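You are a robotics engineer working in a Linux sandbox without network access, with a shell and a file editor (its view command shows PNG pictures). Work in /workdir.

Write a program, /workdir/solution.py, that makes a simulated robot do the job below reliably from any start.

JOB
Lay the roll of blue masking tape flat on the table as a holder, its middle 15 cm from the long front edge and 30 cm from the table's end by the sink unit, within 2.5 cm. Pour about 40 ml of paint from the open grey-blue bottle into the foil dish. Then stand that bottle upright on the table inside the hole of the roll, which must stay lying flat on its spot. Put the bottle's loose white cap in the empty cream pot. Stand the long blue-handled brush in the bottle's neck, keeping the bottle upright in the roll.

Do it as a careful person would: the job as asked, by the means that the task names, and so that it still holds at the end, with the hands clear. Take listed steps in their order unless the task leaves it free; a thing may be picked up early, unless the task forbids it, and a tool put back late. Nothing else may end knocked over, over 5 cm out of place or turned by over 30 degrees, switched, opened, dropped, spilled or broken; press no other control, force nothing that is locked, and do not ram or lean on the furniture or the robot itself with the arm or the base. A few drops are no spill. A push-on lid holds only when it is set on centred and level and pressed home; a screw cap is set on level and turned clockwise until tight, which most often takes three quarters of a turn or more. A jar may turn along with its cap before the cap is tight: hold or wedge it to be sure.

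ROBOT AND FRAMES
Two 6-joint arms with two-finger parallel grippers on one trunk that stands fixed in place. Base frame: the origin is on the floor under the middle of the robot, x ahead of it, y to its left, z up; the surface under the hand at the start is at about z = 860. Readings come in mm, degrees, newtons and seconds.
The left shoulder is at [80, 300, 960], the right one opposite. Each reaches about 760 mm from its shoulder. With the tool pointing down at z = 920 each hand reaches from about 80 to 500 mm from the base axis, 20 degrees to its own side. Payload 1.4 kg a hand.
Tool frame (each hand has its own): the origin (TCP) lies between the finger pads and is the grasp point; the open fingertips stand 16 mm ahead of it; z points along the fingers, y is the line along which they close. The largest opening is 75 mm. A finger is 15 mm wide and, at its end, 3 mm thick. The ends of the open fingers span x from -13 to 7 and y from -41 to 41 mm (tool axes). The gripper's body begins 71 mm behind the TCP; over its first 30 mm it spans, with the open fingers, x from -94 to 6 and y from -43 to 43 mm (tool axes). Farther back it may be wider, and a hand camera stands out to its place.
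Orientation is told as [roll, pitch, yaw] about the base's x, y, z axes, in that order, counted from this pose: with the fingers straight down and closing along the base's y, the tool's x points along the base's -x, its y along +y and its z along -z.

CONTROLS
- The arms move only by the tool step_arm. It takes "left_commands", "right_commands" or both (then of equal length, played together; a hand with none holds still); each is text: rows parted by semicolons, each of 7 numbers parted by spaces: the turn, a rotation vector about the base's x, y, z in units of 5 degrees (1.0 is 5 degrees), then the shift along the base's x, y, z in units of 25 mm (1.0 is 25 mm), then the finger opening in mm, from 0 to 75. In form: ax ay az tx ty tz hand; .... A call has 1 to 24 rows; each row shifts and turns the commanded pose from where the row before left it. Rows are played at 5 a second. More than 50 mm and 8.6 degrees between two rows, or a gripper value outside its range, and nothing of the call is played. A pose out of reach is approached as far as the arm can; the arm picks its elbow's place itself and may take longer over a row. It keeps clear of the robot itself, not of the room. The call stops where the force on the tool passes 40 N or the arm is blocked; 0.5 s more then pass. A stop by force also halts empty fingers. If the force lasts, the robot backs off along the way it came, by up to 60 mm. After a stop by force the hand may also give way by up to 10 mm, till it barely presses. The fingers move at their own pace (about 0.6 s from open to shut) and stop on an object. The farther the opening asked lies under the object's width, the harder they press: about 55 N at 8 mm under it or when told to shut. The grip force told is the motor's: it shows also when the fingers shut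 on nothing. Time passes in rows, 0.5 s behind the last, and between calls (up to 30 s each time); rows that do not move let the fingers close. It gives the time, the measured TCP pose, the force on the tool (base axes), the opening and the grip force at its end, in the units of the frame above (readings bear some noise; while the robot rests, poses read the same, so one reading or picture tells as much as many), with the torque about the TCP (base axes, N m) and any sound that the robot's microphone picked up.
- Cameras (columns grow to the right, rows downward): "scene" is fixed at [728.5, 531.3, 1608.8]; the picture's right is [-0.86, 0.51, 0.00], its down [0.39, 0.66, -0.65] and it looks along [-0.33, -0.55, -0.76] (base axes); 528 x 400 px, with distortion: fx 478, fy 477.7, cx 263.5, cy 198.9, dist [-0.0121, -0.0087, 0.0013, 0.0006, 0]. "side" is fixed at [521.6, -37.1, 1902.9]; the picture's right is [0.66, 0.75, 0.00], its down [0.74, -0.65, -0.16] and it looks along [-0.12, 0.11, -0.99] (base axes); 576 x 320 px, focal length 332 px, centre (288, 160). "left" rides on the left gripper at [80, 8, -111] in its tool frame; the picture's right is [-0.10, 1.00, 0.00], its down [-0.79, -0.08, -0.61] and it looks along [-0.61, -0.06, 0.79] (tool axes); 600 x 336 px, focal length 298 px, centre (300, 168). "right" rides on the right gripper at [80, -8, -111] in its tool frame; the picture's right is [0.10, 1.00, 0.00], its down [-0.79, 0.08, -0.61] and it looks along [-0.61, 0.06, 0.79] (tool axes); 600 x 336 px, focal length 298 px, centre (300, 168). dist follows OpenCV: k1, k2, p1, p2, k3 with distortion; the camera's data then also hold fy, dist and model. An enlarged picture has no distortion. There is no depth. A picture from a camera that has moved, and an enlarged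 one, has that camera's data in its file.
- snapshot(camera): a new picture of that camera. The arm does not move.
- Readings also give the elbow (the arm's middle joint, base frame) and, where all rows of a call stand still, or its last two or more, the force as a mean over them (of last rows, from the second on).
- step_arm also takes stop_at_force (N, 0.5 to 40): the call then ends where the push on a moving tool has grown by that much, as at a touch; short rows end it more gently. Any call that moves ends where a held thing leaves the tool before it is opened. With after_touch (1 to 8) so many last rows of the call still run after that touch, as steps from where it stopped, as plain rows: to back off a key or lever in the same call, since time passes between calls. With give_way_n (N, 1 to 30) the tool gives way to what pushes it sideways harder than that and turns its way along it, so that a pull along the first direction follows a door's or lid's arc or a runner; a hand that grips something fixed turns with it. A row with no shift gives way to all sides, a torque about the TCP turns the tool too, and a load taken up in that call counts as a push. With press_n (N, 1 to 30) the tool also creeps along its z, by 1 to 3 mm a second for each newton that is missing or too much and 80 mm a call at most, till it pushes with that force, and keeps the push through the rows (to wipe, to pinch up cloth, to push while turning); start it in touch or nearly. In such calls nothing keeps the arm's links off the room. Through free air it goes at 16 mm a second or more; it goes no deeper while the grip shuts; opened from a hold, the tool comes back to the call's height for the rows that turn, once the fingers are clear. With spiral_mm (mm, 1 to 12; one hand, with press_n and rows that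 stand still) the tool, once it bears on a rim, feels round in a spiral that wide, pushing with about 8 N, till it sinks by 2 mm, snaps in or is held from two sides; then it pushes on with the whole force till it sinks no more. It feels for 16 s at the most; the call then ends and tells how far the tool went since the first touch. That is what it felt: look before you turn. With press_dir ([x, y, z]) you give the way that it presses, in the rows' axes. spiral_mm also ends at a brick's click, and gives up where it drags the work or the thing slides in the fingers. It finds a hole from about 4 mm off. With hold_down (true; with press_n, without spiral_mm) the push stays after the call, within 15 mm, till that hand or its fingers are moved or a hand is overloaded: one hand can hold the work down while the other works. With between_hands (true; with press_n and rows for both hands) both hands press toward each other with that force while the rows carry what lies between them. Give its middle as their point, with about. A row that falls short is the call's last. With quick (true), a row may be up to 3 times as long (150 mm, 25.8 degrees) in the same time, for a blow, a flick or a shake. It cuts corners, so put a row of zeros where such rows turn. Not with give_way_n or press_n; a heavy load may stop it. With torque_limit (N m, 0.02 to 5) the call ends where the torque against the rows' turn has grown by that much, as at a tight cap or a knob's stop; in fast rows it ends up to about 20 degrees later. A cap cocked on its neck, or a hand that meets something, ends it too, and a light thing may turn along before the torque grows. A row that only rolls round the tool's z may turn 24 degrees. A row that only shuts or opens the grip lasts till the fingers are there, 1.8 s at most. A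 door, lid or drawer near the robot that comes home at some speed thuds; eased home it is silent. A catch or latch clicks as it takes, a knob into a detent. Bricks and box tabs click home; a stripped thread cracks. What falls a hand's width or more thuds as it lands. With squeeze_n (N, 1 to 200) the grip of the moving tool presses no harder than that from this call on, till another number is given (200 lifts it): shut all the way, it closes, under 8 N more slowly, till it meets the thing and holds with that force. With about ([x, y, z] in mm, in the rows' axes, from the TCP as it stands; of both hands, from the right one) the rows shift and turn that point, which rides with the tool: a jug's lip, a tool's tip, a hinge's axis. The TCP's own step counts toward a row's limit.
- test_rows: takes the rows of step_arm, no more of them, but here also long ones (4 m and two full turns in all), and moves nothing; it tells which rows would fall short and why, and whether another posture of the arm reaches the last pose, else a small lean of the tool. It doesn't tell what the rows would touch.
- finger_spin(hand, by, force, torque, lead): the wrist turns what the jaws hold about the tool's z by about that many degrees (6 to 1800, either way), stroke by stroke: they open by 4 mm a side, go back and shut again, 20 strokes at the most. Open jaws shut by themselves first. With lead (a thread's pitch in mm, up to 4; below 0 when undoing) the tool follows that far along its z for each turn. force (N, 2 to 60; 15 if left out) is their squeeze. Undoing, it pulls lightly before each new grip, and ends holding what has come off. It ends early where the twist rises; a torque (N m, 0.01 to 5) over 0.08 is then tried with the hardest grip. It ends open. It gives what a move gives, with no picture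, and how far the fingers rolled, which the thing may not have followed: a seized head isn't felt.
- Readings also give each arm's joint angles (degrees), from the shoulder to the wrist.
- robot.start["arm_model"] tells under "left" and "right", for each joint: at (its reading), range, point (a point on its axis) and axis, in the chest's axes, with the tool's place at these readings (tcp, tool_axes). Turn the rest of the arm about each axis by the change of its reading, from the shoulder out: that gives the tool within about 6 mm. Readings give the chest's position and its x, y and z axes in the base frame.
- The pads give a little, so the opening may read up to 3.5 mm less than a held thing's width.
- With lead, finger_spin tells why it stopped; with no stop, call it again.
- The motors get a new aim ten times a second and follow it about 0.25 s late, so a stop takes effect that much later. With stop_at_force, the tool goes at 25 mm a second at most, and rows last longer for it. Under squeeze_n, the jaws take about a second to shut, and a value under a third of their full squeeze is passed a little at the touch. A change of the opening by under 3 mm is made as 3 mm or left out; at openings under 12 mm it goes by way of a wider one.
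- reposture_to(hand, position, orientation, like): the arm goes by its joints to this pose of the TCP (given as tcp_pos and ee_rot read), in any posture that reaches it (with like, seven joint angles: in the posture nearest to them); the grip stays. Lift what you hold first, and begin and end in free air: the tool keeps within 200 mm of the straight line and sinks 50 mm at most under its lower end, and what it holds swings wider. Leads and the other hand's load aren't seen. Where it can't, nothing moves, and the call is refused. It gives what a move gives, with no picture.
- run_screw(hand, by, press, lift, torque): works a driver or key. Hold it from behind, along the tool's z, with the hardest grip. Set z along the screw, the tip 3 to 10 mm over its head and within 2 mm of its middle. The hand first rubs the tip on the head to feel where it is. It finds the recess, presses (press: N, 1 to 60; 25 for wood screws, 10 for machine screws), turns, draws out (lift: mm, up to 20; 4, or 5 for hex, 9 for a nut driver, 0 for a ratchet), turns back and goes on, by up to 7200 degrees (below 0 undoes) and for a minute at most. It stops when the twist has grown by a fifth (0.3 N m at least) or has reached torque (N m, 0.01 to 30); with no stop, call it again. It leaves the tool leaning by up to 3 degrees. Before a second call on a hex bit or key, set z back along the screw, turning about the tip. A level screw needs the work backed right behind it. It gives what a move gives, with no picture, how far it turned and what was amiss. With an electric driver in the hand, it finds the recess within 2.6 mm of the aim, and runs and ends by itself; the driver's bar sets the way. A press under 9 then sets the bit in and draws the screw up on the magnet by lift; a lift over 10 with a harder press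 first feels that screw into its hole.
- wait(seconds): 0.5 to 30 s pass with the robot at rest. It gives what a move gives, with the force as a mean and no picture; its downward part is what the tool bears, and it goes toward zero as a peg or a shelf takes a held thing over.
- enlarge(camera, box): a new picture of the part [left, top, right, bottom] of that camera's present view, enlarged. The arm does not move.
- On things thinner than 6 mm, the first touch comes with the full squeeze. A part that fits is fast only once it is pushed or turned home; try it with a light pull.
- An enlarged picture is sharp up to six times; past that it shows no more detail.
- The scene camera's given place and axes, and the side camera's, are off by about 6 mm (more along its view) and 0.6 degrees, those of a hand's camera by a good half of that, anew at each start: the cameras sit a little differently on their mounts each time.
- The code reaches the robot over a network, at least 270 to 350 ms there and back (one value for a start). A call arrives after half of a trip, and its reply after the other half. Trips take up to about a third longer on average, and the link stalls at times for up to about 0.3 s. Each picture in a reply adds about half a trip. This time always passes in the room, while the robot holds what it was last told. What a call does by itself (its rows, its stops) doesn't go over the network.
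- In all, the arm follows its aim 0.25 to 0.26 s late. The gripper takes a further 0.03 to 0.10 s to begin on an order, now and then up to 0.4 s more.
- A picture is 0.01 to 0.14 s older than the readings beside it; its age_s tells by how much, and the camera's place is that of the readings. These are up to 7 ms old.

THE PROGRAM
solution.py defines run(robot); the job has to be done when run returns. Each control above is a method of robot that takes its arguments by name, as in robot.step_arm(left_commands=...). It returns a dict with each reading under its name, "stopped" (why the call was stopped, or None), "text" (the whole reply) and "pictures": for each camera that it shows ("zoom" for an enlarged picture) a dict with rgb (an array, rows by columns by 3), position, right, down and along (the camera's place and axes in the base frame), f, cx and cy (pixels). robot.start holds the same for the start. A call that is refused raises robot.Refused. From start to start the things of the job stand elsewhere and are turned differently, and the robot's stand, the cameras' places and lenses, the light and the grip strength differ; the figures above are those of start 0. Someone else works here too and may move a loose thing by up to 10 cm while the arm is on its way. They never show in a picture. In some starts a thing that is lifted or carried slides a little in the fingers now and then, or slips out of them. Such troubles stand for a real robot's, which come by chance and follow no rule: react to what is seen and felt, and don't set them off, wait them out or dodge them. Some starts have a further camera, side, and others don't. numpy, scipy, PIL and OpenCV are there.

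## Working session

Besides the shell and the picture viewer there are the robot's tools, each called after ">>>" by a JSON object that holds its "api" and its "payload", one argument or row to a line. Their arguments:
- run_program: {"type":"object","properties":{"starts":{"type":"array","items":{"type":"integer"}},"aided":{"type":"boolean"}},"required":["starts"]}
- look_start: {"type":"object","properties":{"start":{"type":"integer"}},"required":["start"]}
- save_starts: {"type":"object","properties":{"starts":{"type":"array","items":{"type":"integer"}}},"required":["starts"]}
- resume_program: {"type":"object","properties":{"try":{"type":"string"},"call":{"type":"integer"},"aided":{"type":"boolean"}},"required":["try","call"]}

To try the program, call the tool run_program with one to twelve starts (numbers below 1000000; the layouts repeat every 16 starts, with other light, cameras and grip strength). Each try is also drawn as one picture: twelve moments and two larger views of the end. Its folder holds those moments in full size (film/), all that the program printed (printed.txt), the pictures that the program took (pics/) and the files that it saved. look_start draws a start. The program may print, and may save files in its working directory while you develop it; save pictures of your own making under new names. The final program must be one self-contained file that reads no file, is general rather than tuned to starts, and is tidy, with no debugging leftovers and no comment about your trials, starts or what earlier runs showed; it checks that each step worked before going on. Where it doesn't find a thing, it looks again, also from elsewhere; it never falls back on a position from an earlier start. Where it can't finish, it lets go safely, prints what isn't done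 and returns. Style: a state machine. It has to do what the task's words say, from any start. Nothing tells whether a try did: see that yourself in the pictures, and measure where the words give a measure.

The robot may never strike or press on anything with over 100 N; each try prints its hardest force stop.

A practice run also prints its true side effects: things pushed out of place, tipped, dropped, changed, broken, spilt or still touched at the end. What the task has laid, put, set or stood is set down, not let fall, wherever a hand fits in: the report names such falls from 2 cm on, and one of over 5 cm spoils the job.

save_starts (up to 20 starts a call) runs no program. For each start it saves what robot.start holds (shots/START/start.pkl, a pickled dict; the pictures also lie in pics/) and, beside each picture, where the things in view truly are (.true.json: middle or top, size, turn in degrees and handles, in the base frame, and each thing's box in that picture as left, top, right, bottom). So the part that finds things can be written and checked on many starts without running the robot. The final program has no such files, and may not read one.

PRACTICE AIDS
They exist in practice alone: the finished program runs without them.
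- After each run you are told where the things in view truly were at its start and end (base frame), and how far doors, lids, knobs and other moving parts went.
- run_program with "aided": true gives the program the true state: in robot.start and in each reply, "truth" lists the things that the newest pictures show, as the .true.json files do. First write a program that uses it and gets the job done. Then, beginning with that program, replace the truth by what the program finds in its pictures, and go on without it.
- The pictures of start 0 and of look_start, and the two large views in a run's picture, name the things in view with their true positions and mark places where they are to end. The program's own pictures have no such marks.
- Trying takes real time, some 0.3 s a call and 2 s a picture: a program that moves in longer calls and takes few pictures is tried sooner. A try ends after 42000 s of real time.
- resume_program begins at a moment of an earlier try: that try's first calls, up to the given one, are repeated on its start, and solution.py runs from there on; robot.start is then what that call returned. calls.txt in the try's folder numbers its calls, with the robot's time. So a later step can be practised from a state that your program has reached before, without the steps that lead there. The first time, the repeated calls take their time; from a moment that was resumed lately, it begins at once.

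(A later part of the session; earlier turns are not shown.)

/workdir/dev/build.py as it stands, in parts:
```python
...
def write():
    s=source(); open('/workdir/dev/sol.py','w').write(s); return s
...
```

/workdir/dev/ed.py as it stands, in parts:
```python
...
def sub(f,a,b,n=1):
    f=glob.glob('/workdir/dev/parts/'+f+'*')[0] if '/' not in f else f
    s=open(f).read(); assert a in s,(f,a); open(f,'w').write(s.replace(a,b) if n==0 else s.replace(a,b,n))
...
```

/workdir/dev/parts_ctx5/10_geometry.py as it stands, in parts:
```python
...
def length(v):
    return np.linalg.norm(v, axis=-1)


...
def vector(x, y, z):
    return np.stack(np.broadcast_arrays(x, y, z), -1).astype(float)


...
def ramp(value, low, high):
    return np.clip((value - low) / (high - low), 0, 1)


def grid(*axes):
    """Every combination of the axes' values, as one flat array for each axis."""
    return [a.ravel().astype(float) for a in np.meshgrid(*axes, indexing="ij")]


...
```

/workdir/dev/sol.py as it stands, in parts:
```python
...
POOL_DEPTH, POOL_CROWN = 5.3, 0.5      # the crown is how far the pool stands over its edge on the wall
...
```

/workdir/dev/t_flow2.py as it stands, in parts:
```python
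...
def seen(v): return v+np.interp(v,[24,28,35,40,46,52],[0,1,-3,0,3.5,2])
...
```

```bash
cd /workdir/dev; cat parts/90_job.py
```

```text
# ----------------------------------------------------------------------------------------------------
# The job
# ----------------------------------------------------------------------------------------------------

DOSE, LEAST_DOSE = 40.0, 29.0          # ml; paint that starts anew comes with a gush, so a small lack is not made up
NEARLY_COVERED = 26.0                  # ml; as the pool reaches the dish's wall, its growth hardly shows for a while
DRY_TIP, MOST_TIP = 45.0, 100.0        # the bottle's angles between which paint may run
MOST_FURTHER = 11.0                    # degrees; once the paint runs, this much more surely gives the dose
GUSH = 9.0                             # ml from one look to the next, when the paint starts to run
MOST_SETBACKS = 6                      # of each step


class State(Enum):
    SURVEY = "find the things"
    LAY_TAPE = "lay the tape roll on its spot"
    POUR = "pour the paint into the dish"
    STAND_BOTTLE = "stand the bottle in the roll"
    STOW_CAP = "put the cap in the pot"
    STAND_BRUSH = "stand the brush in the bottle"
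    INSPECT = "check the result"
    RECOVER = "recover from a setback"
    GIVE_UP = "put everything down"
    FINISHED = "finished"


def apart(first, second):
    return length((first - second)[:2])


class Dose:
    """Tracks the paint in the dish from look to look, and tells how far to tip the bottle for a thin flow."""

    def __init__(self):
        self.amount, self.flows = 0.0, [0.0] * 3
        self.runs_from, self.most_tip = DRY_TIP, MOST_TIP

    @property
    def reached(self):
        return self.amount >= LEAST_DOSE

    def note(self, seen, pouring):
        """Takes the amount that is seen, or what must have run by the recent flow while that hardly shows."""
        recent_flow = np.mean(self.flows[-2:])
        hidden = pouring and self.amount > NEARLY_COVERED and recent_flow > 1
        amount = max(seen, self.amount + recent_flow) if hidden else seen
        self.flows.append(max(amount - self.amount, 0) * pouring)
        self.amount = amount

    def next_angle(self, angle):
        """None when it is time to tip back, with what runs meanwhile."""
        self.runs_from, flow = max(angle - 4, DRY_TIP), self.flows[-1]
        if flow > 1 and self.amount > GUSH:
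            self.most_tip = min(self.most_tip, angle + MOST_FURTHER)
        starting = flow > 2 and np.mean(self.flows[-3:-1]) < 1
        if self.amount + 1.1 * max(flow, GUSH * starting) + 4.5 >= DOSE or angle >= self.most_tip:
            return None
        if self.amount < 1:
            return angle + np.interp(angle, [DRY_TIP, 68, 80], [5, 1.5, 1.1])
        return angle + np.interp(flow, [0, 3, 5, 9, 13], [0.8, 0.45, 0.1, -0.7, -1.5])


class Job:
    """The state machine.  After each state it goes on with the first step whose goal is not met."""

    def __init__(self, robot):
        self.worker = Worker(robot)
        self.scene, self.planner = self.worker.scene, self.worker.planner
        self.tape, self.bottle, self.dish, self.cap, self.pot, self.brush = self.scene.things.values()
        self.dose, self.inspected = Dose(), False
        self.setbacks = Counter()
        self.handlers = {State.SURVEY: self.survey, State.LAY_TAPE: self.lay_tape, State.POUR: self.pour,
                         State.STAND_BOTTLE: self.stand_bottle, State.STOW_CAP: self.stow_cap,
                         State.STAND_BRUSH: self.stand_brush, State.INSPECT: self.inspect,
                         State.RECOVER: self.worker.recover, State.GIVE_UP: self.give_up}

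    def run(self):
        state = State.SURVEY
        while state is not State.FINISHED:
            try:
                self.handlers[state]()
            except Setback as setback:
                print(f"Setback while trying to {state.value}: {setback}")
                self.setbacks[state] += 1
                state = State.RECOVER if self.setbacks[State.RECOVER] < MOST_SETBACKS else State.FINISHED
            else:
                state = State.FINISHED if state is State.GIVE_UP else self.next_state()
        left = self.steps_left()
        print("Not done: " + "; ".join(step.value for step in left) if left else "The job is done.")

    def next_state(self):
        left = self.steps_left()
        if not left:
            return State.FINISHED
        if self.setbacks[left[0]] < MOST_SETBACKS:
            return left[0]
        return State.GIVE_UP if self.setbacks[State.GIVE_UP] < MOST_SETBACKS else State.FINISHED

    def steps_left(self):
        surveyed = self.scene.corner.known and all(thing.known for thing in self.scene.things.values())
        goals = {State.SURVEY: surveyed,
                 State.LAY_TAPE: surveyed and self.rests_at(self.tape, self.spot, 14),
                 State.POUR: self.dose.reached,
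                 State.STAND_BOTTLE: surveyed and self.rests_at(self.bottle, self.tape.middle, 25),
                 State.STOW_CAP: self.cap.carrier is self.pot,
                 State.STAND_BRUSH: self.brush.carrier is self.bottle,
                 State.INSPECT: self.inspected}
        return [step for step, met in goals.items() if not met]

    def rests_at(self, thing, point, tolerance):
        return thing.carrier is self.scene.top and apart(thing.middle, point) < tolerance

    def confirm(self, step):
        if step in self.steps_left():
            raise Setback("it did not work")

    @property
    def spot(self):
        return place(self.scene.corner.pose(), TAPE_SPOT[None])[0]

    def survey(self):
        self.worker.survey([thing for thing in self.scene.things.values() if not thing.known])

    def on_spot(self, _, grip):
        return to_set_down(self.scene, self.tape, shift(self.spot)[None], grip)

    def lay_tape(self):
        """Lays the roll on its spot, after clearing the roll and the spot of what is in the way."""
        worker = self.worker
        for thing in (self.bottle, self.cap, self.brush):
            if thing.carrier is self.scene.top:
                if thing.distance(self.spot) < 65 or thing.distance(self.tape.middle) < 30:
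                    worker.put_aside(worker.fetch(thing))
        worker.carry_and_set_down(worker.fetch(self.tape, self.on_spot), self.on_spot)
        self.confirm(State.LAY_TAPE)

    def pour(self):
        """Pours, in one go or in several, while the other hand's camera measures the paint in the dish."""
        worker, over_dish = self.worker, partial(to_pour, self.scene)
        arm = worker.fetch(self.bottle, over_dish, self.in_roll)
        watcher, plan = self.planner.other(arm), worker.plan_for(arm, over_dish)
        worker.travel(arm, plan.way[0])
        arm.settle()
        worker.watch_load(arm, [self.dish])
        direction, spin, _ = (values[plan.index] for values in pour_ways(self.scene, arm, arm.grip_pose))

        def tips(angles):
            return tipped(self.scene, direction, spin, np.array(angles, float)) @ arm.grip_pose

        pool = np.vstack([POOL_POINTS[::67], 48 * heading(np.arange(0, 360, 30)) + 8 * Z])
        worker.go_to_see(watcher, place(self.dish.pose(), pool), [self.dish], 400, 55, beside=tips(POUR_ANGLES[2:]))
        worker.expect(watcher.view(), self.dish)
        arm.way_out = list(tips(POUR_ANGLES[:3]))
        arm.move(arm.chain.joints(tips(POUR_ANGLES[:3])), 15)
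        self.measure_paint(watcher)
        for _ in range(3):
            if not self.dose.reached:
                self.pour_once(arm, watcher, tips)
        arm.back_out()
        self.confirm(State.POUR)

    def measure_paint(self, watcher, pouring=False):
        view = watcher.view(self.dish.outline())
        fit = self.scene.follow(view, self.dish)
        amount, share = self.scene.paint(view)
        if share < 0.45 or fit.quality < 0.2:
            raise Setback("the dish is not in plain view")
        self.dose.note(amount, pouring)

    def pour_once(self, arm, watcher, tips):
        """Tips the bottle bit by bit, and tips it back just before the dose is in the dish."""
        angle = self.dose.runs_from
        arm.move(arm.chain.joints(tips(np.linspace(DRY_TIP, angle, 5))), 15)
        while (further := self.dose.next_angle(angle)) is not None:
            angle = further
            arm.drive(arm.chain.joints(tips([angle, angle])))
            self.measure_paint(watcher, pouring=True)
        arm.move(arm.chain.joints(tips(np.linspace(angle, DRY_TIP, 5))), 25)
        arm.play(np.zeros((8, 6)))
        self.measure_paint(watcher)
        self.measure_paint(watcher)

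    def in_roll(self, _, grip):
        return to_set_down(self.scene, self.bottle, self.tape.pose()[None], grip, hover=45, into=self.tape)

    def stand_bottle(self):
        self.worker.carry_and_set_down(self.worker.fetch(self.bottle, self.in_roll), self.in_roll, [self.tape])
        self.confirm(State.STAND_BOTTLE)

    def stow_cap(self):
        worker, cap, pot, in_pot = self.worker, self.cap, self.pot, partial(into_pot, self.scene)
        arm = worker.fetch(cap, in_pot)
        plan = worker.plan_for(arm, in_pot)

        def stations():
            return in_pot(arm, arm.grip_pose).ways[plan.index]

        worker.travel(arm, plan.way[0])
        worker.expect(arm.view(), pot)
        arm.line(stations()[1])
        arm.settle(1.5)
        view = arm.view()
        worker.sees_load(arm, view)
        worker.expect(view, pot)
        before, over, down = stations()
        arm.line(over)
        arm.way_out = [before, over]
        arm.creep(down)
        if arm.miss() > 10:
            raise Setback("the cap does not get into the pot")
        worker.let_go(arm, [over, before], CAP_RELEASE)
        worker.go_to_see(arm, pot.outline(), [pot, cap], 220, 85)
        view = arm.view(pot.outline())
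        if not (self.scene.follow(view, pot).good and self.scene.shows_cap_in_pot(view)):
            worker.park(*worker.arms)
            if any(self.scene.discover(eye.view(), cap, PLAIN) for eye in worker.arms):
                raise Setback("the cap lies beside the pot")
        self.confirm(State.STOW_CAP)

    def stand_brush(self):
        worker, brush, bottle, in_neck = self.worker, self.brush, self.bottle, partial(into_bottle, self.scene)
        arm = worker.fetch(brush, in_neck)
        watcher, plan = self.planner.other(arm), worker.plan_for(arm, in_neck)

        def stations():
            return in_neck(arm, arm.grip_pose).ways[plan.index]

        worker.travel(arm, plan.way[0])
        sights = []
        for _ in range(2):
            arm.settle(1.5)
            sights.append(worker.watch_load(arm, [bottle], 20, sights, plan.way))
            arm.line(stations()[1])
        arm.settle(1.5)
        way = stations()
        arm.way_out = [way[0]]
        arm.line(way[2], 5)
        if not worker.sees_load(arm, watcher.view(brush.outline())) or length(origin(stations()[2] - way[2])) > 10:
            raise Setback("the brush has missed the neck")
        for station in way[3:-1]:
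            arm.way_out.append(arm.pose())
            arm.line(station, 7)
        worker.let_go(arm, way[-1:], BRUSH_RELEASE)
        self.confirm(State.STAND_BRUSH)

    def inspect(self):
        """Looks at the roll, the bottle and the brush once more, with the hands out of the way."""
        worker, things = self.worker, [self.tape, self.bottle, self.brush]
        arm = min(worker.arms, key=lambda arm: length(self.spot - arm.chain.root))
        worker.park(self.planner.other(arm))
        worker.go_to_see(arm, np.vstack([thing.outline() for thing in things]), things, 330, 35)
        seen = self.scene.review(arm.view())
        for thing in things:
            if thing not in seen:
                worker.find(thing)
        worker.park(*worker.arms)
        self.inspected = self.steps_left() == [State.INSPECT]

    def give_up(self):
        for arm in self.worker.arms:
            if arm.load:
                self.worker.put_aside(arm)
        self.worker.park(*self.worker.arms)


def run(robot):
    Job(robot).run()
```

```bash
cd /workdir/dev; grep -n "POOL\|def paint\|def frustum" parts/*; sed -n '/def paint/,/^    def [a-z_]*(/p' parts/60_scene.py; sed -n '/^POOL/,/^$/p' parts/60_scene.py parts/40_things.py; cat t_flow3.py; cat t_true.py; cat harness.py
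```

```text
parts/60_scene.py:18:POOL_DEPTH, POOL_CROWN = 5.3, 0.5      # the crown is how far the pool stands over its edge on the wall
parts/60_scene.py:19:POOL_POINTS = vector(*grid(np.arange(-44, 44.1, 1.5), np.arange(-44, 44.1, 1.5)), 0.8 * POOL_DEPTH)
parts/60_scene.py:20:POOL_POINTS = POOL_POINTS[length(POOL_POINTS) < 44]
parts/60_scene.py:21:POOL_CENTRES = vector(*grid(np.arange(-21, 22, 3), np.arange(-21, 22, 3)), 0.8 * POOL_DEPTH)
parts/60_scene.py:22:POOL_LEVELS = np.arange(POOL_DEPTH, 20, 0.1)
parts/60_scene.py:220:    def paint(self, view):
parts/60_scene.py:232:        floor = votes(POOL_POINTS, PAINT)
parts/60_scene.py:233:        pools = np.cumsum(floor[np.argsort(cdist(POOL_CENTRES, POOL_POINTS))], 1)
parts/60_scene.py:235:        edges = POOL_LEVELS[:, None, None] - POOL_CROWN
parts/60_scene.py:239:        volumes = np.pi / 3000 * ((DISH_FLOOR + DISH_FLARE * POOL_LEVELS) ** 3 - DISH_FLOOR ** 3) / DISH_FLARE
parts/60_scene.py:240:        bare = (1 - covered) * ramp(POOL_LEVELS[level] - POOL_DEPTH, 2.0, 0.5)
parts/90_job.py:149:        pool = np.vstack([POOL_POINTS[::67], 48 * heading(np.arange(0, 360, 30)) + 8 * Z])
    def paint(self, view):
        """The millilitres of paint in the dish, and the share of its floor that is in view."""
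        dish = self.things["dish"]
        eye, visible = origin(inverse(dish.pose()) @ view.pose()), self.visibility(view, dish)

        def votes(points, cue):
            """For points in the dish's frame: 1 where they look painted, -1 where bare, 0 where they are hidden."""
            at_rim = points + (eye - points) * (dish.shape.height - points[:, 2:]) / (eye - points)[:, 2:]
            points = place(dish.pose(), points)
            painted = view.layer(1).colour(view.project(place(inverse(view.pose()), points)), cue)
            return (2 * painted - 0.99) * (visible(points) & (length(at_rim[:, :2]) < dish.shape.radius - 9))

        floor = votes(POOL_POINTS, PAINT)
        pools = np.cumsum(floor[np.argsort(cdist(POOL_CENTRES, POOL_POINTS))], 1)
        covered = pools.max(0).argmax() / (len(floor) - 1)
        edges = POOL_LEVELS[:, None, None] - POOL_CROWN
        far_wall = (DISH_FLOOR + DISH_FLARE * edges) * heading(bearing(-eye) + np.arange(-45, 45.5)) + edges * Z
        wall = sum(votes(far_wall.reshape(-1, 3), cue) for cue in (PAINT, BLUE))
        level = np.cumsum(wall.reshape(len(edges), -1).sum(1)).argmax()
        volumes = np.pi / 3000 * ((DISH_FLOOR + DISH_FLARE * POOL_LEVELS) ** 3 - DISH_FLOOR ** 3) / DISH_FLARE
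        bare = (1 - covered) * ramp(POOL_LEVELS[level] - POOL_DEPTH, 2.0, 0.5)
        return volumes[level] - bare * volumes[0], np.mean(floor != 0)


def shadowed(points, eye, balls, margin):
    """Whether a ball lies on the sight line before each point, from an eye or from each of a stack of eyes."""
    rays, to_balls = points - eye[..., None, :], balls[:, :3] - eye[..., None, :]
    along = unit(rays) @ np.swapaxes(to_balls, -1, -2)
    aside = np.sum(to_balls ** 2, -1)[..., None, :] - along ** 2
    return np.any((aside < (balls[:, 3] + margin) ** 2) & (along > 0) & (along < length(rays)[..., None]), -1)


POOL_DEPTH, POOL_CROWN = 5.3, 0.5      # the crown is how far the pool stands over its edge on the wall
POOL_POINTS = vector(*grid(np.arange(-44, 44.1, 1.5), np.arange(-44, 44.1, 1.5)), 0.8 * POOL_DEPTH)
POOL_POINTS = POOL_POINTS[length(POOL_POINTS) < 44]
POOL_CENTRES = vector(*grid(np.arange(-21, 22, 3), np.arange(-21, 22, 3)), 0.8 * POOL_DEPTH)
POOL_LEVELS = np.arange(POOL_DEPTH, 20, 0.1)

import pickle,numpy as np,sys
from scipy.optimize import least_squares
np.set_printoptions(precision=2,suppress=True,linewidth=220)
fr=lambda h: np.pi/3000*((42+.75*h)**3-42**3)/.75
H=np.arange(5.3,25,.01)
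def new(o): return np.where(o<fr(5.3),fr(3.7)*(np.maximum(o,0)/fr(5.3))**1.2,np.interp(o,fr(H),fr(H-1.6)))
area=lambda A: 26*(np.array(A,float)/7050)**1.2
P=pickle.load(open('pours.pkl','rb')); runs=[]
for name,r in P.items():
    if name[:3]<'019' or name[-3:]=='186' or r[:,3].max()<20: continue
    i=np.argmax(r[:,3]>2); off=np.nanmean((r[:,2]-r[:,1])[r[:,1]>70]); r=r[i-3:].copy(); r[:,1]+=off; r[:,3]=new(r[:,3])
    j=np.argmax(r[:,1]<60); fin=r[j,3] if name[:3]!='021' else None; r=r[:j]
    if name[:3]=='021': r=r[:34]
    if name[-3:]=='200': fin=None
    runs.append((name,r,fin,False))
def table(name,ang,A,fin): runs.append((name,np.c_[1.85*np.arange(len(ang)),ang,ang,area(A)],fin,True))
table('T22-203',[81.7,82.1,82.3,82.7,82.7,83.2,83.2,83.6,83.6,84.2,84.2,84.7,84.7,84.7,85.4],[0,0,0,833,1450,1906,2474,3042,3592,4106,4629,5045,5491,5945,6260],26)
table('T23-203',[82.6,82.6,82.9,83.2,83.2,83.6,84,84,84.6,84.6,85.2,85.2,85.2,86,86,86.3,86.2,86.6,87.1,87.1],[0,0,100,1063,1838,2499,3148,3771,4339,5018,5567,6047,6535,6947,7411,7850,8256,8645,9002,9492],42)
table('T23-198',[83.5,83.9,83.9,84.6,84.8,84.8,85.3,85.4,86.2,86.2,86.2,87],[0,0,0,1019,2600,3692,4545,5412,6076,6758,7459,8034],36)
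table('T24-198',[83,83.5,83.9,84.4],[0,0,0,888],7.7)
table('T24-203',[80.4,81.1,81.8,81.8,82.6],[0,0,0,531,927],4)
DT=.05
def sim(r,g,th0,tr,kk):
    k,n,c,tau=g; t=r[:,0]-r[0,0]; T=np.arange(0,t[-1]+9,DT)
    kt=np.r_[np.c_[t-.75,t-.45].ravel()[1:],t[-1]+1.05,t[-1]+4.5]; ka=np.r_[np.repeat(r[:,1],2)[:-1],r[-1,1],r[-1,1]-39]
    th=np.interp(T,kt,ka); gate=np.clip((T-tr)/DT/4,0,1); V=A=0; out=[]
    for a,gt in zip(th,gate):
        E=max(c*(a-th0)-V,0); V+=DT*gt*k*kk*(E/20)**n; A+=DT*(V-A)/max(tau,DT); out.append(A)
    return np.interp(t+.35,T,out),out[-1]
def sig(v,T): return 0.3+.04*v+(0 if T else 2.5*np.clip((v-15)/4,0,1))
if __name__=='__main__':
  S0=float(sys.argv[1])
  def res(x):
    out=[]
    for i,(nm,r,fin,T) in enumerate(runs):
        th0,tr,lk=x[4+3*i:7+3*i]; a,f=sim(r,x[:4],th0,tr,np.exp(lk))
        out+=list((a-r[:,3])/sig(r[:,3],T))+[(f-fin)/(.5 if T else 4) if fin else 0,lk/.2,(th0-x[-1])/S0]
    return np.array(out+[(x[2]-8.16)/.3])
  x=np.r_[1.5,1.5,8.2,.6,np.tile([79.5,4.3,0],len(runs)),79.5]
  s=least_squares(res,x,loss='soft_l1',x_scale=np.r_[.3,.2,1,.2,np.tile([.5,.5,.2],len(runs)),.5],max_nfev=40); x=s.x
  print('k n c tau',x[:4],'th0',x[-1],'cost',s.cost)
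  for i,(nm,r,fin,T) in enumerate(runs):
    th0,tr,lk=x[4+3*i:7+3*i]; a,f=sim(r,x[:4],th0,tr,np.exp(lk)); print(nm[-7:],f'th0 {th0:.1f} rel {tr-(r[3,0]-r[0,0]):.1f} k {np.exp(lk):.2f} fin {f:.1f} {fin or 0:.1f}',' '.join(f'{m:.0f}{d:+.0f}' for m,d in zip(a[3:],(r[:,3]-a)[3:])))
import pickle,numpy as np,glob,re,sys
out={}
for d in sorted(glob.glob('../runs/01[89]_*')+glob.glob('../runs/02*')):
    try: P=pickle.load(open(d+'/paint.pkl','rb')); D=pickle.load(open(d+'/log.pkl','rb'))
    except Exception: continue
    t=0; tr={}
    for n,k,r in D['log']:
        t=r.get('t',t)
        if n=='enlarge':
            b=[x for x in r.get('truth') or [] if x['name']=='paint bottle']
            if b: tr.setdefault(t,(b[0].get('tilt',0),b[0]['yaw']))
    rows=np.array([(p['t'],p['ang'],tr.get(p['t'],(np.nan,0))[0],p['ml']) for p in P]); out[d[8:]]=rows
    i=[j for j in range(len(rows)) if rows[j,3]>2]
    if not i: continue
    i=i[0]; off=np.nanmean((rows[:,2]-rows[:,1])[rows[:,1]>70])
    print(d[8:11],d[-3:],f'true-est {off:+.1f} yaw {tr.get(P[i]["t"],(0,0))[1]:4.0f}',' '.join(f'{a+off:.1f}:{m:.1f}' for _,a,_,m in rows[i-2:i+7]))
pickle.dump(out,open('pours.pkl','wb'))
# ---- development harness (not part of the final program) ----
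import sys as _sys, pickle as _pickle, time as _time, traceback as _tb
_sys.path.insert(0,'/workdir/dev')
_NAMES={'tape':'masking tape','bottle':'paint bottle','dish':'foil dish','cap':'paint bottle cap','pot':'mixing pot','brush':'art brush'}
class _Proxy:
    def __init__(s,robot): s._r=robot; s.start=robot.start; s.Refused=robot.Refused; s.log=[]; s.truth={}; s.t=0; s.npic=0; s.see(robot.start)
    def see(s,r):
        s.t=r.get('t',s.t)
        for t in r.get('truth',[]) or []: s.truth[t['name']]=t
    def __getattr__(s,name):
        def call(**k):
            w=_time.time(); r=getattr(s._r,name)(**k); r['wall']=_time.time()-w; s.log.append((name,k,r)); s.see(r)
            if r.get('pictures'): s.npic+=1
            if r.get('stopped'): print('   STOPPED call',len(s.log),r['stopped'])
            for l in r.get('text','').split('\n'):
                if 'sound' in l or 'hear' in l: print('   SOUND call',len(s.log),l)
            return r
        return call
_T0=_time.time(); _P=None; _CROPS=[]; _JOB=None
def _crop(fit,label,size=200):
    v=fit.view; u=v.project(place(fit.now,fit.template.points)); u=np.clip(u,-100,700); c=(u.min(0)+u.max(0))/2; h=np.ptp(u,axis=0).max()*.6+8; k=size/2/h
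    M=np.array([[k,0,size/2-k*c[0]],[0,k,size/2-k*c[1]]]); im=cv2.warpAffine(np.ascontiguousarray(v.rgb[...,::-1]),M,(size,size),flags=cv2.INTER_LINEAR)
    for p,sh in zip(u,fit.edge_shown):
        if sh: cv2.circle(im,tuple(int(round(a)) for a in M@[*p,1]),1 if size>300 else 0,(0,255,0) if fit.good else (0,0,255),-1)
    cv2.putText(im,label,(2,12),0,.42,(0,255,255),1); return im
_follow=Scene.follow
def _logged_follow(self,view,body,*a,**k):
    fit=_follow(self,view,body,*a,**k)
    if fit.share>0.2 and _P is not None and not _QUIET[0]:
        m=fit.twist@np.linalg.solve(fit.spread,fit.twist); t=_P.truth.get(_NAMES.get(body.name))
        print(f"      fit p{_P.npic} {view.arm.side[0]} {body.name:7s} {'ok ' if fit.good else 'BAD'} q={fit.quality:.2f} c={fit.colour:.2f} o={fit.outline:.2f} sh={fit.share:.2f} m={m:.1f} d={fit.distance:.0f}",body.middle.round(1),('err',(body.middle-t['centre']).round(1)) if t else '')
        if body.name not in('fingers','corner'): _CROPS.append(_crop(fit,f'p{_P.npic} {body.name} {fit.quality:.2f} m{m:.0f}'))
    return fit
Scene.follow=_logged_follow
_QUIET=[False]
def _trace(cls,name,show=lambda a,r:'',quiet=False):
    f=getattr(cls,name)
    def g(self,*a,**k):
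        t0=_time.process_time(); q=_QUIET[0]; _QUIET[0]=q or quiet
        try: r=f(self,*a,**k)
        finally: _QUIET[0]=q
        if _P is not None: print(f'   [{len(_P.log)} t={_P.t:.0f} w={_time.time()-_T0:.0f}] {name} cpu={_time.process_time()-t0:.1f}',show((self,)+a,r))
        return r
    setattr(cls,name,g)
def _tool(T): return f'at {origin(T).round()} tilt {np.degrees(np.arccos(-T[2,2])):.0f} az {bearing(axis_of(T,2)):.0f}'
_trace(Scene,'survey',lambda a,r:{t.name:t.middle.round().tolist() for t in a[0].others()},True)
_trace(Scene,'find_corner',lambda a,r:origin(a[0].corner.pose()).round() if a[0].corner.known else None,True)
_trace(Scene,'discover',lambda a,r:(a[2].name,r))
_trace(Worker,'travel',lambda a,r:(a[1].side,_tool(a[2]),a[1].q.round().tolist()))
_trace(Worker,'best_grip',lambda a,r:(a[1].name,round(float(r.score),1),r.way and (r.way[0].side,_tool(r.way[1]))))
_trace(Worker,'plan_for',lambda a,r:(round(float(r.score),1),_tool(r.way[-1])))
_trace(Arm,'settle',lambda a,r:round(float(a[0].miss()),1))
_trace(Arm,'creep',lambda a,r:(origin(a[0].chain.tool(a[0].q))-origin(a[0].chain.tool(a[0].aim))).round(1))
_trace(Arm,'grip',lambda a,r:(a[0].gap,_tool(a[0].pose())))
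_trace(Worker,'make_handy',lambda a,r:r)
_trace(Worker,'handy_places',lambda a,r:(len(r[0]),round(float(r[2]),1)))
_trace(Worker,'sits_well',lambda a,r:(r,untwist(inverse(a[0].taken_with)@a[1].grip_pose).round(1)))
_trace(Scene,'shows_cap_in_pot',lambda a,r:r); _trace(Worker,'recover'); _trace(Worker,'put_aside'); _trace(Worker,'find',lambda a,r:a[1].name)
_paint=Scene.paint; _PCROPS=[]
def _logged_paint(self,view):
    r=_paint(self,view); b=self.things['bottle']; a=np.degrees(np.arccos(axis_of(b.pose(),2)[2]))
    print(f'      paint t={_P.t:.1f} angle={a:.1f} ml={r[0]:.1f} share={r[1]:.2f}')
    im=cv2.resize(np.ascontiguousarray(view.rgb[...,::-1]),(300,168),interpolation=cv2.INTER_AREA); cv2.putText(im,f'{a:.0f}deg {r[0]:.1f}ml {r[1]:.2f}',(2,12),0,.45,(0,255,255),1); _PCROPS.append(im)
    _PREC.append(dict(jpg=cv2.imencode('.png',view.rgb)[1],cam=view.pose(),f=view.focal,c=view.centre,dish=self.things['dish'].pose(),ang=a,ml=r[0],share=r[1],t=_P.t))
    return r
Scene.paint=_logged_paint; _PREC=[]
for _n in ('survey','lay_tape','pour','stand_bottle','stow_cap','stand_brush','inspect'): _trace(Job,_n,lambda a,r:'=======================')
def _save():
    from mont import mont
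    for _,_,r in _P.log:
        for p in (r.get('pictures') or {}).values(): p['jpg']=cv2.imencode('.png',p.pop('rgb'))[1]
    _pickle.dump({'start':_P.start,'log':_P.log},open('log.pkl','wb'))
    if _PCROPS:
        c=_PCROPS[:1]+_PCROPS[-19:]; c=c+[c[0]*0]*(-len(c)%5); cv2.imwrite('paint.jpg',np.vstack([np.hstack(c[j:j+5]) for j in range(0,len(c),5)])); _pickle.dump(_PREC,open('paint.pkl','wb'))
    for i in range(0,len(_CROPS),40):
        c=_CROPS[i:i+40]; c=c+[c[0]*0]*(-len(c)%8); cv2.imwrite(f'crops{i//40}.jpg',np.vstack([np.hstack(c[j:j+8]) for j in range(0,len(c),8)]))
def main(robot):
    global _JOB
    _JOB=Job(robot); _JOB.run()
def run(robot):
    global _P
    real=_sys.stdout; _sys.stdout=open('out.txt','w',buffering=1); np.set_printoptions(precision=2,suppress=True,linewidth=200,legacy='1.25' if np.__version__>'2' else False)
    _P=_Proxy(robot)
    try: main(_P)
    except Exception: _tb.print_exc(file=_sys.stdout); print(_tb.format_exc()[-400:],file=real)
    finally: _save(); _sys.stdout.close(); _sys.stdout=real
    print(''.join(l[:110].rstrip()+'\n' for l in open('out.txt') if not l.startswith(' '))[-500:]+(f'ml={_JOB.dose.amount:.1f}' if _JOB else ''))
```

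```bash
cd /workdir/dev; cat parts/55_arm.py; sed -n '/POUR_ANGLES/,/^def into_pot/p' parts/70_grips.py | head -120
```

```text
# ----------------------------------------------------------------------------------------------------
# Moving an arm
# ----------------------------------------------------------------------------------------------------

OFFSET_SIGMA = np.array([1.0, 1.0, 1.1, 1.5, 1.6, 2.8])
PLAY_SIGMA = np.array([0.2, 0.2, 0.2, 0.25, 0.25, 0.3])
STIFFNESS = np.array([80.0, 80.0, 80.0, 10.0, 10.0, 10.0])     # N m a radian
FRICTION = np.array([0.3, 0.5, 0.65, 0.45, 0.2, 0.35])         # degrees that a joint trails its command
MOUNT_SIGMA = [0.35, 0.35, 0.35, 2.0, 2.0, 3.8]
SHAKE = np.outer([1.6, 1.6, -1.3, -1.3, 1, 1, -0.75, -0.75, 0.5, 0.5, -0.25, 0], FRICTION * [1, 1, -1, 1, 1, 1])


class Setback(Exception):
    """A step did not go as planned; it may be tried again."""


@dataclass
class Hold:
    thing: Thing
    grip: np.ndarray      # the tool's pose in the thing's frame


def read_pose(reply, side):
    rotation = Rotation.from_euler("xyz", reply[f"{side}_ee_rot"], degrees=True).as_matrix()
    return pose(rotation, np.array(reply[f"{side}_tcp_pos"])) @ TOOL_DOWN


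class Arm:
    def __init__(self, robot, side, belief):
        self.robot, self.side, self.belief = robot, side, belief
        self.chain = Chain([60, 300 if side == "left" else -300, 960])
        self.note(robot.start)
        self.command, self.opening = self.chain.tool(self.q), WIDE_OPEN
        self.aim = self.sent = self.play_at = self.q
        self.lead = np.zeros(6)
        self.load, self.mass = None, 0.0
        self.way_out = []     # the poses that lead out of a tight place, the nearest last
        belief.reset(f"{side} offsets", OFFSET_SIGMA)
        belief.reset(f"{side} play", PLAY_SIGMA)
        self.camera = Body(belief, f"{side} camera")
        mount = inverse(read_pose(robot.start, side)) @ camera_pose(robot.start["pictures"][side])
        self.camera.attach(self, mount, MOUNT_SIGMA)
        self.lens = View(robot.start["pictures"][side], self, SHUT)

    def note(self, reply):
        self.q = self.chain.joints(read_pose(reply, self.side))
        self.gap = reply[f"{self.side}_finger_gap"]

    @property
    def grip_pose(self):
        return inverse(self.load.local())

    @property
    def held(self):
        return self.load and Hold(self.load, self.grip_pose)

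    @property
    def holds(self):
        return self.load is not None and self.gap > 1.5

    def true_joints(self, q=None):
        return (self.q if q is None else q) + self.belief[f"{self.side} offsets"] + self.belief[f"{self.side} play"]

    def pose(self, q=None):
        return self.chain.tool(self.true_joints(q))

    def errors(self, frame, q=None):
        _, points, axes = self.chain.forward(self.true_joints(q))
        columns = twists_in(frame, axes, points)
        return {f"{self.side} offsets": columns, f"{self.side} play": columns}

    def view(self, around=None):
        """A new picture of the hand's camera, enlarged around some points if these are given."""
        if around is None:
            picture = self.robot.snapshot(camera=self.side)["pictures"][self.side]
        else:
            pixels, size = self.lens.project(place(inverse(self.camera.pose()), around)), self.lens.size
            half = size / 2 * np.clip(((np.ptp(pixels, axis=0) + 30) / size).max(), 1 / 6, 1)
            middle = np.clip((pixels.min(0) + pixels.max(0)) / 2, half, size - half)
            box = [int(round(value)) for value in (*middle - half, *middle + half)]
            picture = self.robot.enlarge(camera=self.side, box=box)["pictures"]["zoom"]
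        view = View(picture, self)
        self.q = view.q
        return view

    def fade_play(self, q):
        """What is known of the joints' play holds only near the posture that it was seen in."""
        self.belief.fade(f"{self.side} play", PLAY_SIGMA, np.exp(-np.abs(q - self.play_at).max() / 20))
        self.play_at = q

    def balls(self, q, gap=None, held=None):
        """Balls (x, y, z, radius, may touch) around the arm and a `held` thing, for stacks of true joint angles."""
        tool, joints, _ = self.chain.forward(q)
        hand = hand_balls(self.gap if gap is None else gap, origin(self.camera.offset))
        if held:
            load = held.thing.shape.balls()
            hand = np.vstack([hand, np.c_[place(inverse(held.grip), load[:, :3]), load[:, 3], np.ones(len(load))]])
        shares = np.linspace(0, 1, 6)[:, None]
        forearm = joints[..., 2:3, :] * (1 - shares) + joints[..., 3:4, :] * shares
        centres = np.concatenate([place(tool, hand[:, :3]), forearm, joints[..., 4:5, :]], -2)
        rest = np.vstack([hand[:, 3:], np.tile([45.0, 0], (7, 1))])
        return np.concatenate([centres, np.broadcast_to(rest, centres.shape[:-1] + (2,))], -1)

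    def bulk(self, postures=None, load=True):
        """Fewer balls (x, y, z, radius) around the arm: as it stands, or in each of some true postures."""
        balls = self.balls(self.true_joints() if postures is None else postures, held=load and self.held).reshape(-1, 5)
        thin = balls[:, 3] < 1
        return np.vstack([balls[thin, :4][::3] + [0, 0, 0, 7], balls[~thin, :4]])

    def sag(self, q):
        """Degrees by which each joint gives way to a kilogram at the middle of the load."""
        tool, points, axes = self.chain.forward(q)
        middle = place(tool @ self.load.local(), self.load.shape.height / 2 * Z[None]) if self.load else points
        return np.degrees(-9.81e-3 * np.cross(axes, middle - points)[..., 2] / STIFFNESS)

    def take_up(self):
        """Takes it that the arm is commanded to where it stands."""
        self.aim, self.lead = self.q, np.zeros(6)
        self.sent = self.q - self.mass * self.sag(self.true_joints())
        self.command = self.chain.tool(self.sent)

    def play(self, rows, gap=None, **options):
        """Plays rows of turns and shifts.  Tells whether all of them were in reach."""
        self.opening = self.opening if gap is None else gap
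        text = ";".join(" ".join(f"{value:.4f}" for value in (*row[:3] / 5, *row[3:] / 25, self.opening)) for row in rows)
        try:
            reply = self.robot.step_arm(**{f"{self.side}_commands": text}, **options)
        except self.robot.Refused as refusal:
            self.take_up()
            raise Setback(refusal) from refusal
        self.note(reply)
        if reply["stopped"]:
            self.mass *= "left the tool" not in reply["stopped"]
            self.take_up()
            raise Setback(reply["stopped"])
        return "out of reach" not in reply["text"]

    def grip(self, gap, **options):
        self.play(np.zeros((4, 6)), gap, **options)

    def send(self, commands, gap=None):
        """Plays one row for each of some commanded joint postures."""
        poses = np.concatenate([self.command[None], self.chain.tool(commands)])
        turns = untwist(poses[1:] @ inverse(poses[:-1]))[:, :3]
        if self.play(np.c_[turns, np.diff(origin(poses), axis=0)], gap):
            self.sent, self.command = commands[-1], poses[-1]
        else:
            self.take_up()
            if length(origin(self.command - poses[-1])) > 15:
                raise Setback(f"the {self.side} arm has fallen short")

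    def drive(self, path, gap=None, mass=None):
        """Follows true joint angles row by row, leading the soft joints by their friction and their sag."""
        aims = path - self.true_joints(np.zeros(6))
        masses = np.linspace(self.mass, self.mass if mass is None else mass, len(aims) + 1)[1:]
        leads = []
        for step in np.diff(np.vstack([self.aim, aims]), axis=0):
            self.lead = np.clip(self.lead + 6 * step, -FRICTION, FRICTION)
            leads.append(self.lead)
        self.send(aims + leads - masses[:, None] * self.sag(path), gap)
        self.aim, self.mass = aims[-1], masses[-1]

    def bear(self, mass):
        """Takes up a weight, or hands it over to the table, without moving."""
        self.drive(np.tile(self.true_joints(self.aim), (3 + int(30 * abs(mass - self.mass)), 1)), mass=mass)

    def move(self, path, speed=30.0, gap=None):
        """Goes along a polyline of true joint angles, easing in and out; `speed` is in mm a row."""
        if self.chain.margin(path[-1]) < -1:
            raise Setback(f"the {self.side} arm does not reach")
        path = np.vstack([self.true_joints(self.aim), path])
        fine = np.vstack([np.linspace(a, b, 8, endpoint=False) for a, b in itertools.pairwise(path)] + [path[-1]])
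        tools = self.chain.tool(fine)
        steps = untwist(inverse(tools[:-1]) @ tools[1:])
        rows = np.r_[0, np.cumsum(np.maximum(length(steps[:, 3:]), 6 * length(steps[:, :3])) / speed + 1e-9)]
        calls = int(rows[-1] // 16) + 1
        shares = np.linspace(0, 1, int(1.25 * rows[-1] / calls) + 3)[1:]
        shares = np.r_[shares - 0.22 * np.sin(2 * np.pi * shares) / (2 * np.pi), 1]
        for call in range(calls):
            along = (call + shares) * rows[-1] / calls
            self.drive(np.stack([np.interp(along, rows, joint) for joint in fine.T], -1), gap)

    def line(self, goal, speed=12.0, gap=None):
        """Takes the tool straight to a true pose."""
        self.move(self.chain.joints(blend(self.pose(self.aim), goal, np.linspace(0, 1, 9)[1:])), speed, gap)

    def back_out(self):
        """Leaves a tight place by the way out; a pose on it that is out of reach is drawn in toward the shoulder."""
        while self.way_out:
            goal = self.way_out.pop()
            goals = shift(np.arange(0, 60, 3.0)[:, None] * unit(self.chain.root - origin(goal))) @ goal
            self.line(goals[np.argmax(self.chain.margin(self.chain.joints(goals)) > 0)])

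    def miss(self):
        """How far the fingertips, and the far end of the load, are from where they should be."""
        points = place(self.load.local(), self.load.shape.height * Z[None]) if self.load else -40 * Z[None]
        points = np.vstack([points, FINGERTIP * Z])
        return length(place(self.chain.tool(self.aim), points) - place(self.chain.tool(self.q), points)).max()

    def correct(self, gain):
        """Lays a share of a miss to the commanded pose, so that the next row makes up for it."""
        off = self.q - self.aim
        self.command = self.chain.tool(self.sent + gain * off / max(1, self.miss() / 20, length(off) / 4))

    def settle(self, tolerance=2.0):
        """Shakes the friction out of the joints, and corrects the command until the readings are right."""
        for _ in range(4):
            self.lead = np.zeros(6)
            self.send(self.aim + SHAKE - self.mass * self.sag(self.true_joints(self.aim)))
            if self.miss() < tolerance:
                break
            self.correct(0.8)

    def creep(self, goal):
        """Takes the tool straight to a pose, and makes up on the last bit for what it has missed till then."""
        start = self.pose(self.aim)
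        self.line(blend(goal, start, [min(5 / (length(origin(goal) - origin(start)) + 0.1), 0.5)])[0], 8)
        self.correct(0.8 * (self.miss() < 14))
        self.line(goal, 2)


POUR_ANGLES = np.array([0, 25, 45, 60, 70, 80, 90, 100.0])
LIP_HEIGHTS = np.array([195, 178, 150, 122, 102, 84, 75, 72.0])
CAP_RELEASE, BRUSH_RELEASE = 35.0, 50.0                      # the openings that these are let go with
BRUSH_DEPTHS = np.array([-35, -10, 25, 60, 100, 140.0])      # of the bristles' tip under the bottle's lip


@dataclass
class Handling:
    width: float             # between the fingers
    opening: float
    squeeze: float           # N
    mass: float              # kg
    grips: np.ndarray
    merits: np.ndarray
    watched: bool = False    # whether it takes the other hand's camera to see how the thing sits

    def fills(self, gap):
        return -4.5 < gap - self.width < 4


def tape_handling():
    """By its wall, one finger in the hole."""
    tilt, side = grid([0, 15, 25, 35, 45], [-1, 1])
    height = 4 + FINGERTIP * np.cos(np.radians(tilt)) + 4 * np.sin(np.radians(tilt))
    return Handling(18, 42, 25, 0.1, tool_pose(vector(0, 46 * side, height), 0, tilt), -0.15 * tilt)


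def bottle_handling():
    """From the side, over its middle."""
    tilt, height = grid([62, 70, 78], [80, 90, 100])
    merits = -0.2 * np.abs(tilt - 72) - 0.2 * (height - 80)
    return Handling(51, WIDE_OPEN, 30, 0.27, tool_pose(vector(0, 0, height), 0, tilt), merits, watched=True)


def cap_handling():
    """By the very fingertips, so that it can be lowered deep into the pot."""
    tilt = np.array([0.0, 15, 30, 45])
    return Handling(30, 56, 12, 0.0, tool_pose(11 * Z, 0, tilt) @ shift((4 - FINGERTIP) * Z), -0.1 * tilt)


def brush_handling():
    """Across the handle, with the bristles toward the camera's side or away from it."""
    along, pitch, roll = grid([57, 110], np.arange(-20, 51, 10), [0, 180])
    lying = shift(along[:, None] * Z) @ turn(Y, -90.0)
    grips = lying @ tool_pose(np.zeros(3), 180.0, pitch, roll) @ shift((3.5 - FINGERTIP) * Z)
    return Handling(6, 32, 20, 0.0, grips, -0.15 * np.abs(pitch))


HANDLINGS = {"tape": tape_handling(), "bottle": bottle_handling(), "cap": cap_handling(), "brush": brush_handling()}


def along_fingers(tools, distances):
    return tools[:, None] @ shift(np.asarray(distances, float)[:, None] * Z)


def raised(tools, heights):
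    return shift(np.asarray(heights, float)[:, None] * Z) @ tools[:, None]


def at_rest(thing, poses, grip, merits=0.0):
    """The tool's poses, and their merits, for a thing that rests in any of some poses and is spun about its axis."""
    spins = np.arange(-20, 21, 5.0) if thing.shape.lying else np.arange(0, 360, 10.0)
    tools = poses[:, None] @ turn(Z, spins) @ grip
    merits = np.broadcast_to(merits, len(poses))[:, None] - 0.6 * np.abs(spins) * thing.shape.lying
    return tools.reshape(-1, 4, 4), merits.ravel()


def to_pick(scene, thing, grip, poses=None):
    """Stations: well before the thing, just before it, at it, and lifted."""
    tools, merit = at_rest(thing, thing.pose()[None] if poses is None else poses, grip)
    ways = np.concatenate([along_fingers(tools, [-85, -30, 0]), raised(tools, [30])], 1)
    return Options(ways, merit, HANDLINGS[thing.name].opening, (thing, scene.top))


def to_set_down(scene, thing, poses, grip, merits=0.0, hover=30, into=None):
    """Stations: over the place, down on it, and drawn back."""
    tools, merit = at_rest(thing, poses, grip, merits)
    ways = np.concatenate([raised(tools, [hover, 0]), along_fingers(tools, [-75])], 1)
    return Options(ways, merit, HANDLINGS[thing.name].opening, (scene.top, into))


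def tipped(scene, direction, spin, angles):
    """Poses of the bottle as it tips toward a direction, with its lip over the dish."""
    bottle, dish = scene.things["bottle"], scene.things["dish"]
    lip = vector(np.interp(angles, [0, 45, 80], [0, 15, 8]), 0, np.interp(angles, POUR_ANGLES, LIP_HEIGHTS))
    to_lip = shift(np.array([bottle.shape.profile[-1][0], 0, bottle.shape.height]))
    facing = shift(origin(dish.pose())) @ turn(Z, direction)
    return facing[..., None, :, :] @ shift(lip) @ turn(Y, angles) @ inverse(to_lip) @ turn(Z, spin)[..., None, :, :]


def pour_ways(scene, arm, grip):
    """Directions to tip the bottle in that have the hand beside the line of the pour, their spins and their merits.

    The best has the mouth toward the other arm, whose camera watches the dish.
    """
    dish, watcher = scene.things["dish"].middle, arm.chain.root * [1, -1, 1]
    azimuth, side, skew = grid(np.arange(-60, 61, 10), [-1, 1], [-15, 0, 15])
    directions = bearing(dish - arm.chain.root) + azimuth + 90 * side
    merits = 10 * heading(directions) @ unit(watcher - dish) - 0.2 * np.abs(skew)
    return directions, skew - 90 * side - bearing(axis_of(grip, 2)), merits


def to_pour(scene, arm, grip):
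    """Stations: the bottle at each of POUR_ANGLES."""
    directions, spins, merits = pour_ways(scene, arm, grip)
    return Options(tipped(scene, directions, spins, POUR_ANGLES) @ grip, merits, HANDLINGS["bottle"].width)


def into_pot(scene, _, grip):
```

```bash
cd /workdir/dev; cp -r parts parts_ctx6; cat ed.py; grep -n "def grid\|def ramp" -A6 parts/10_geometry.py; grep -n "def tilt\|def lean\|arccos" parts/*
python - <<'E'
from ed import *
sub('60','''POOL_DEPTH, POOL_CROWN = 5.3, 0.5      # the crown is how far the pool stands over its edge on the wall
POOL_POINTS = vector(*grid(np.arange(-44, 44.1, 1.5), np.arange(-44, 44.1, 1.5)), 0.8 * POOL_DEPTH)
POOL_POINTS = POOL_POINTS[length(POOL_POINTS) < 44]
POOL_CENTRES = vector(*grid(np.arange(-21, 22, 3), np.arange(-21, 22, 3)), 0.8 * POOL_DEPTH)
POOL_LEVELS = np.arange(POOL_DEPTH, 20, 0.1)
''','''POOL_DEPTH, MENISCUS = 3.7, 1.1        # of a pool that just covers the dish's floor; how far it climbs the wall
POOL_POINTS = vector(*grid(np.arange(-44, 44.1, 1.5), np.arange(-44, 44.1, 1.5)), POOL_DEPTH + MENISCUS / 2)
POOL_POINTS = POOL_POINTS[length(POOL_POINTS) < 44]
POOL_CENTRES = vector(*grid(np.arange(-21, 22, 3), np.arange(-21, 22, 3)), POOL_DEPTH + MENISCUS / 2)
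POOL_LEVELS = np.arange(POOL_DEPTH, 18, 0.1)
''')
sub('60','edges = POOL_LEVELS[:, None, None] - POOL_CROWN','edges = POOL_LEVELS[:, None, None] + MENISCUS')
sub('60','bare = (1 - covered) * ramp(','lacking = (1 - covered ** 1.2) * ramp(')
sub('60','volumes[level] - bare * volumes[0]','volumes[level] - lacking * volumes[0]')
sub('55','''        self.gap = reply[f"{self.side}_finger_gap"]
''','''        self.gap, self.time = reply[f"{self.side}_finger_gap"], reply["t"]
''')
open('parts/80_dose.py','w').write('''# ----------------------------------------------------------------------------------------------------
# Dosing the paint
# ----------------------------------------------------------------------------------------------------

DOSE, LEAST_DOSE = 40.0, 30.0          # ml; paint that starts anew comes with a gush, so a small lack is not made up
DRY_TIP, MOST_TIP = 45.0, 100.0        # the bottle's tilts between which paint may run
USUAL_BRIM = 77.5                      # the tilt at which the paint of a full bottle is level with its lip
ML_A_DEGREE = 8.2                      # what each further degree lifts over the lip
THIN_HEAD, FLOW_POWER = 39.5, 3.56     # so many ml over the lip make 1 ml a second; the flow grows with this power
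WANTED_HEAD = 43.0
POOL_LAG = 1.2                         # s from the lip until the pool has grown
LOOK_LAG, STOP_LAG = 0.95, 0.85        # s from a new tilt to the look, and from the look until tipping back tells


def pool_doubt(amount):
    """The ml that a look may be off by: the pool's width tells much, its level in a covered dish little."""
    return 0.4 + 0.04 * amount + 5 * ramp(amount, 15, 19)


def misfit(error):
    """Minus the log likelihood of an error, in units of its doubt, allowing for outliers."""
    return 2.5 * np.log1p(error ** 2 / 4)


class Pour:
    """Reckons the paint in the dish during one pour, and tells how far to tip the bottle for a thin flow.

    The flow is worked out from the bottle's tilt for many guesses of how full the bottle is and of when the paint
    breaks over its lip.  Each guess is weighed by how well it fits the pool that is seen.
    """

    def __init__(self, amount, tilt, time):
        self.brim, self.onset = grid(np.arange(60, 96, 0.15), time + np.arange(0, 100, 0.3))
        self.poured = self.pooled = np.full(len(self.brim), amount)
        self.flows, self.misfits = np.zeros(len(self.brim)), misfit((self.brim - USUAL_BRIM) / 1.2)
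        self.tilt, self.time = tilt, time
        self.amount, self.flow = amount, 0.0

    def run_until(self, time):
        step = (time - self.time) / 6
        for moment in np.linspace(self.time + step, time, 6):
            heads = np.maximum(ML_A_DEGREE * (self.tilt - self.brim) - self.poured, 0)
            self.flows = (heads / THIN_HEAD) ** FLOW_POWER
            pour = np.minimum(self.flows * np.clip(moment - self.onset, 0, step), heads)
            self.pooled = self.pooled + (self.poured + pour / 2 - self.pooled) * -np.expm1(-step / POOL_LAG)
            self.poured = self.poured + pour
        self.time = time

    def note(self, seen, tilt, time):
        """Takes a look at the pool that follows a change of the tilt."""
        self.run_until(max(time - LOOK_LAG, self.time))
        self.tilt = tilt
        self.run_until(time)
        self.misfits += misfit((self.pooled - seen) / pool_doubt(seen))
        weights = np.exp(self.misfits.min() - self.misfits)
        self.flow = np.average(self.flows * (self.onset < time), weights=weights)
        self.amount = np.average(self.poured, weights=weights) + STOP_LAG * self.flow

    def further(self):
        """By how many degrees to tip the bottle before the next look; None when it is time to tip it back."""
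        if self.amount + 0.8 * self.flow >= DOSE or self.tilt >= MOST_TIP:
            return None
        head = THIN_HEAD * self.flow ** (1 / FLOW_POWER) - 2 * self.flow
        return np.clip((WANTED_HEAD - head) / ML_A_DEGREE, -2.5, np.interp(self.tilt, [DRY_TIP, 70, 80], [5, 2, 0.6]))
''')
E
cat build.py
```

```text
import glob
def sub(f,a,b,n=1):
    f=glob.glob('/workdir/dev/parts/'+f+'*')[0] if '/' not in f else f
    s=open(f).read(); assert a in s,(f,a); open(f,'w').write(s.replace(a,b) if n==0 else s.replace(a,b,n))
def between(f,a,b,new):
    f=glob.glob('/workdir/dev/parts/'+f+'*')[0]; s=open(f).read(); i=s.index(a); j=s.index(b,i+1) if b else len(s); open(f,'w').write(s[:i]+new+s[j:])
49:def ramp(value, low, high):
50-    return np.clip((value - low) / (high - low), 0, 1)
51-
52-
53:def grid(*axes):
54-    """Every combination of the axes' values, as one flat array for each axis."""
55-    return [a.ravel().astype(float) for a in np.meshgrid(*axes, indexing="ij")]
56-
57-
58-def pose(rotation=np.eye(3), position=np.zeros(3)):
59-    stack = np.broadcast_shapes(np.shape(rotation)[:-2], np.shape(position)[:-1])
parts/30_kinematics.py:57:        bend = np.arccos(np.clip(cosine, -1, 1))
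parts/40_things.py:166:                    outward = heading(bearing(self.eye) + side * np.degrees(np.arccos(cosine)))
parts/60_scene.py:60:        facing = shift(middle) @ turn(Z, bearing(sight)) @ turn(Y, np.degrees(np.arccos(unit(sight)[2])))
parts/65_planner.py:122:            merit += 0.6 * np.minimum(np.degrees(np.arccos(np.clip(sights @ sight, -1, 1))), 60)
parts/70_grips.py:123:    cap_tilt = np.degrees(np.arccos(np.clip(axis_of(turned @ inverse(grip), 2)[:, 2], -1, 1)))
import glob,sys
def source(): return ''.join(open(f).read() for f in sorted(glob.glob('/workdir/dev/parts/[0-9]*.py'))).rstrip('\n')+'\n'
def write():
    s=source(); open('/workdir/dev/sol.py','w').write(s); return s
if __name__=='__main__':
    s=write()
    if len(sys.argv)>1 and sys.argv[1]=='final': open('/workdir/solution.py','w').write(s)
    elif len(sys.argv)>1: open('/workdir/solution.py','w').write(s+'\n\n'+open('/workdir/dev/harness.py').read()+''.join('\n'+open(f).read() for f in sys.argv[1:] if f!='dev'))
```

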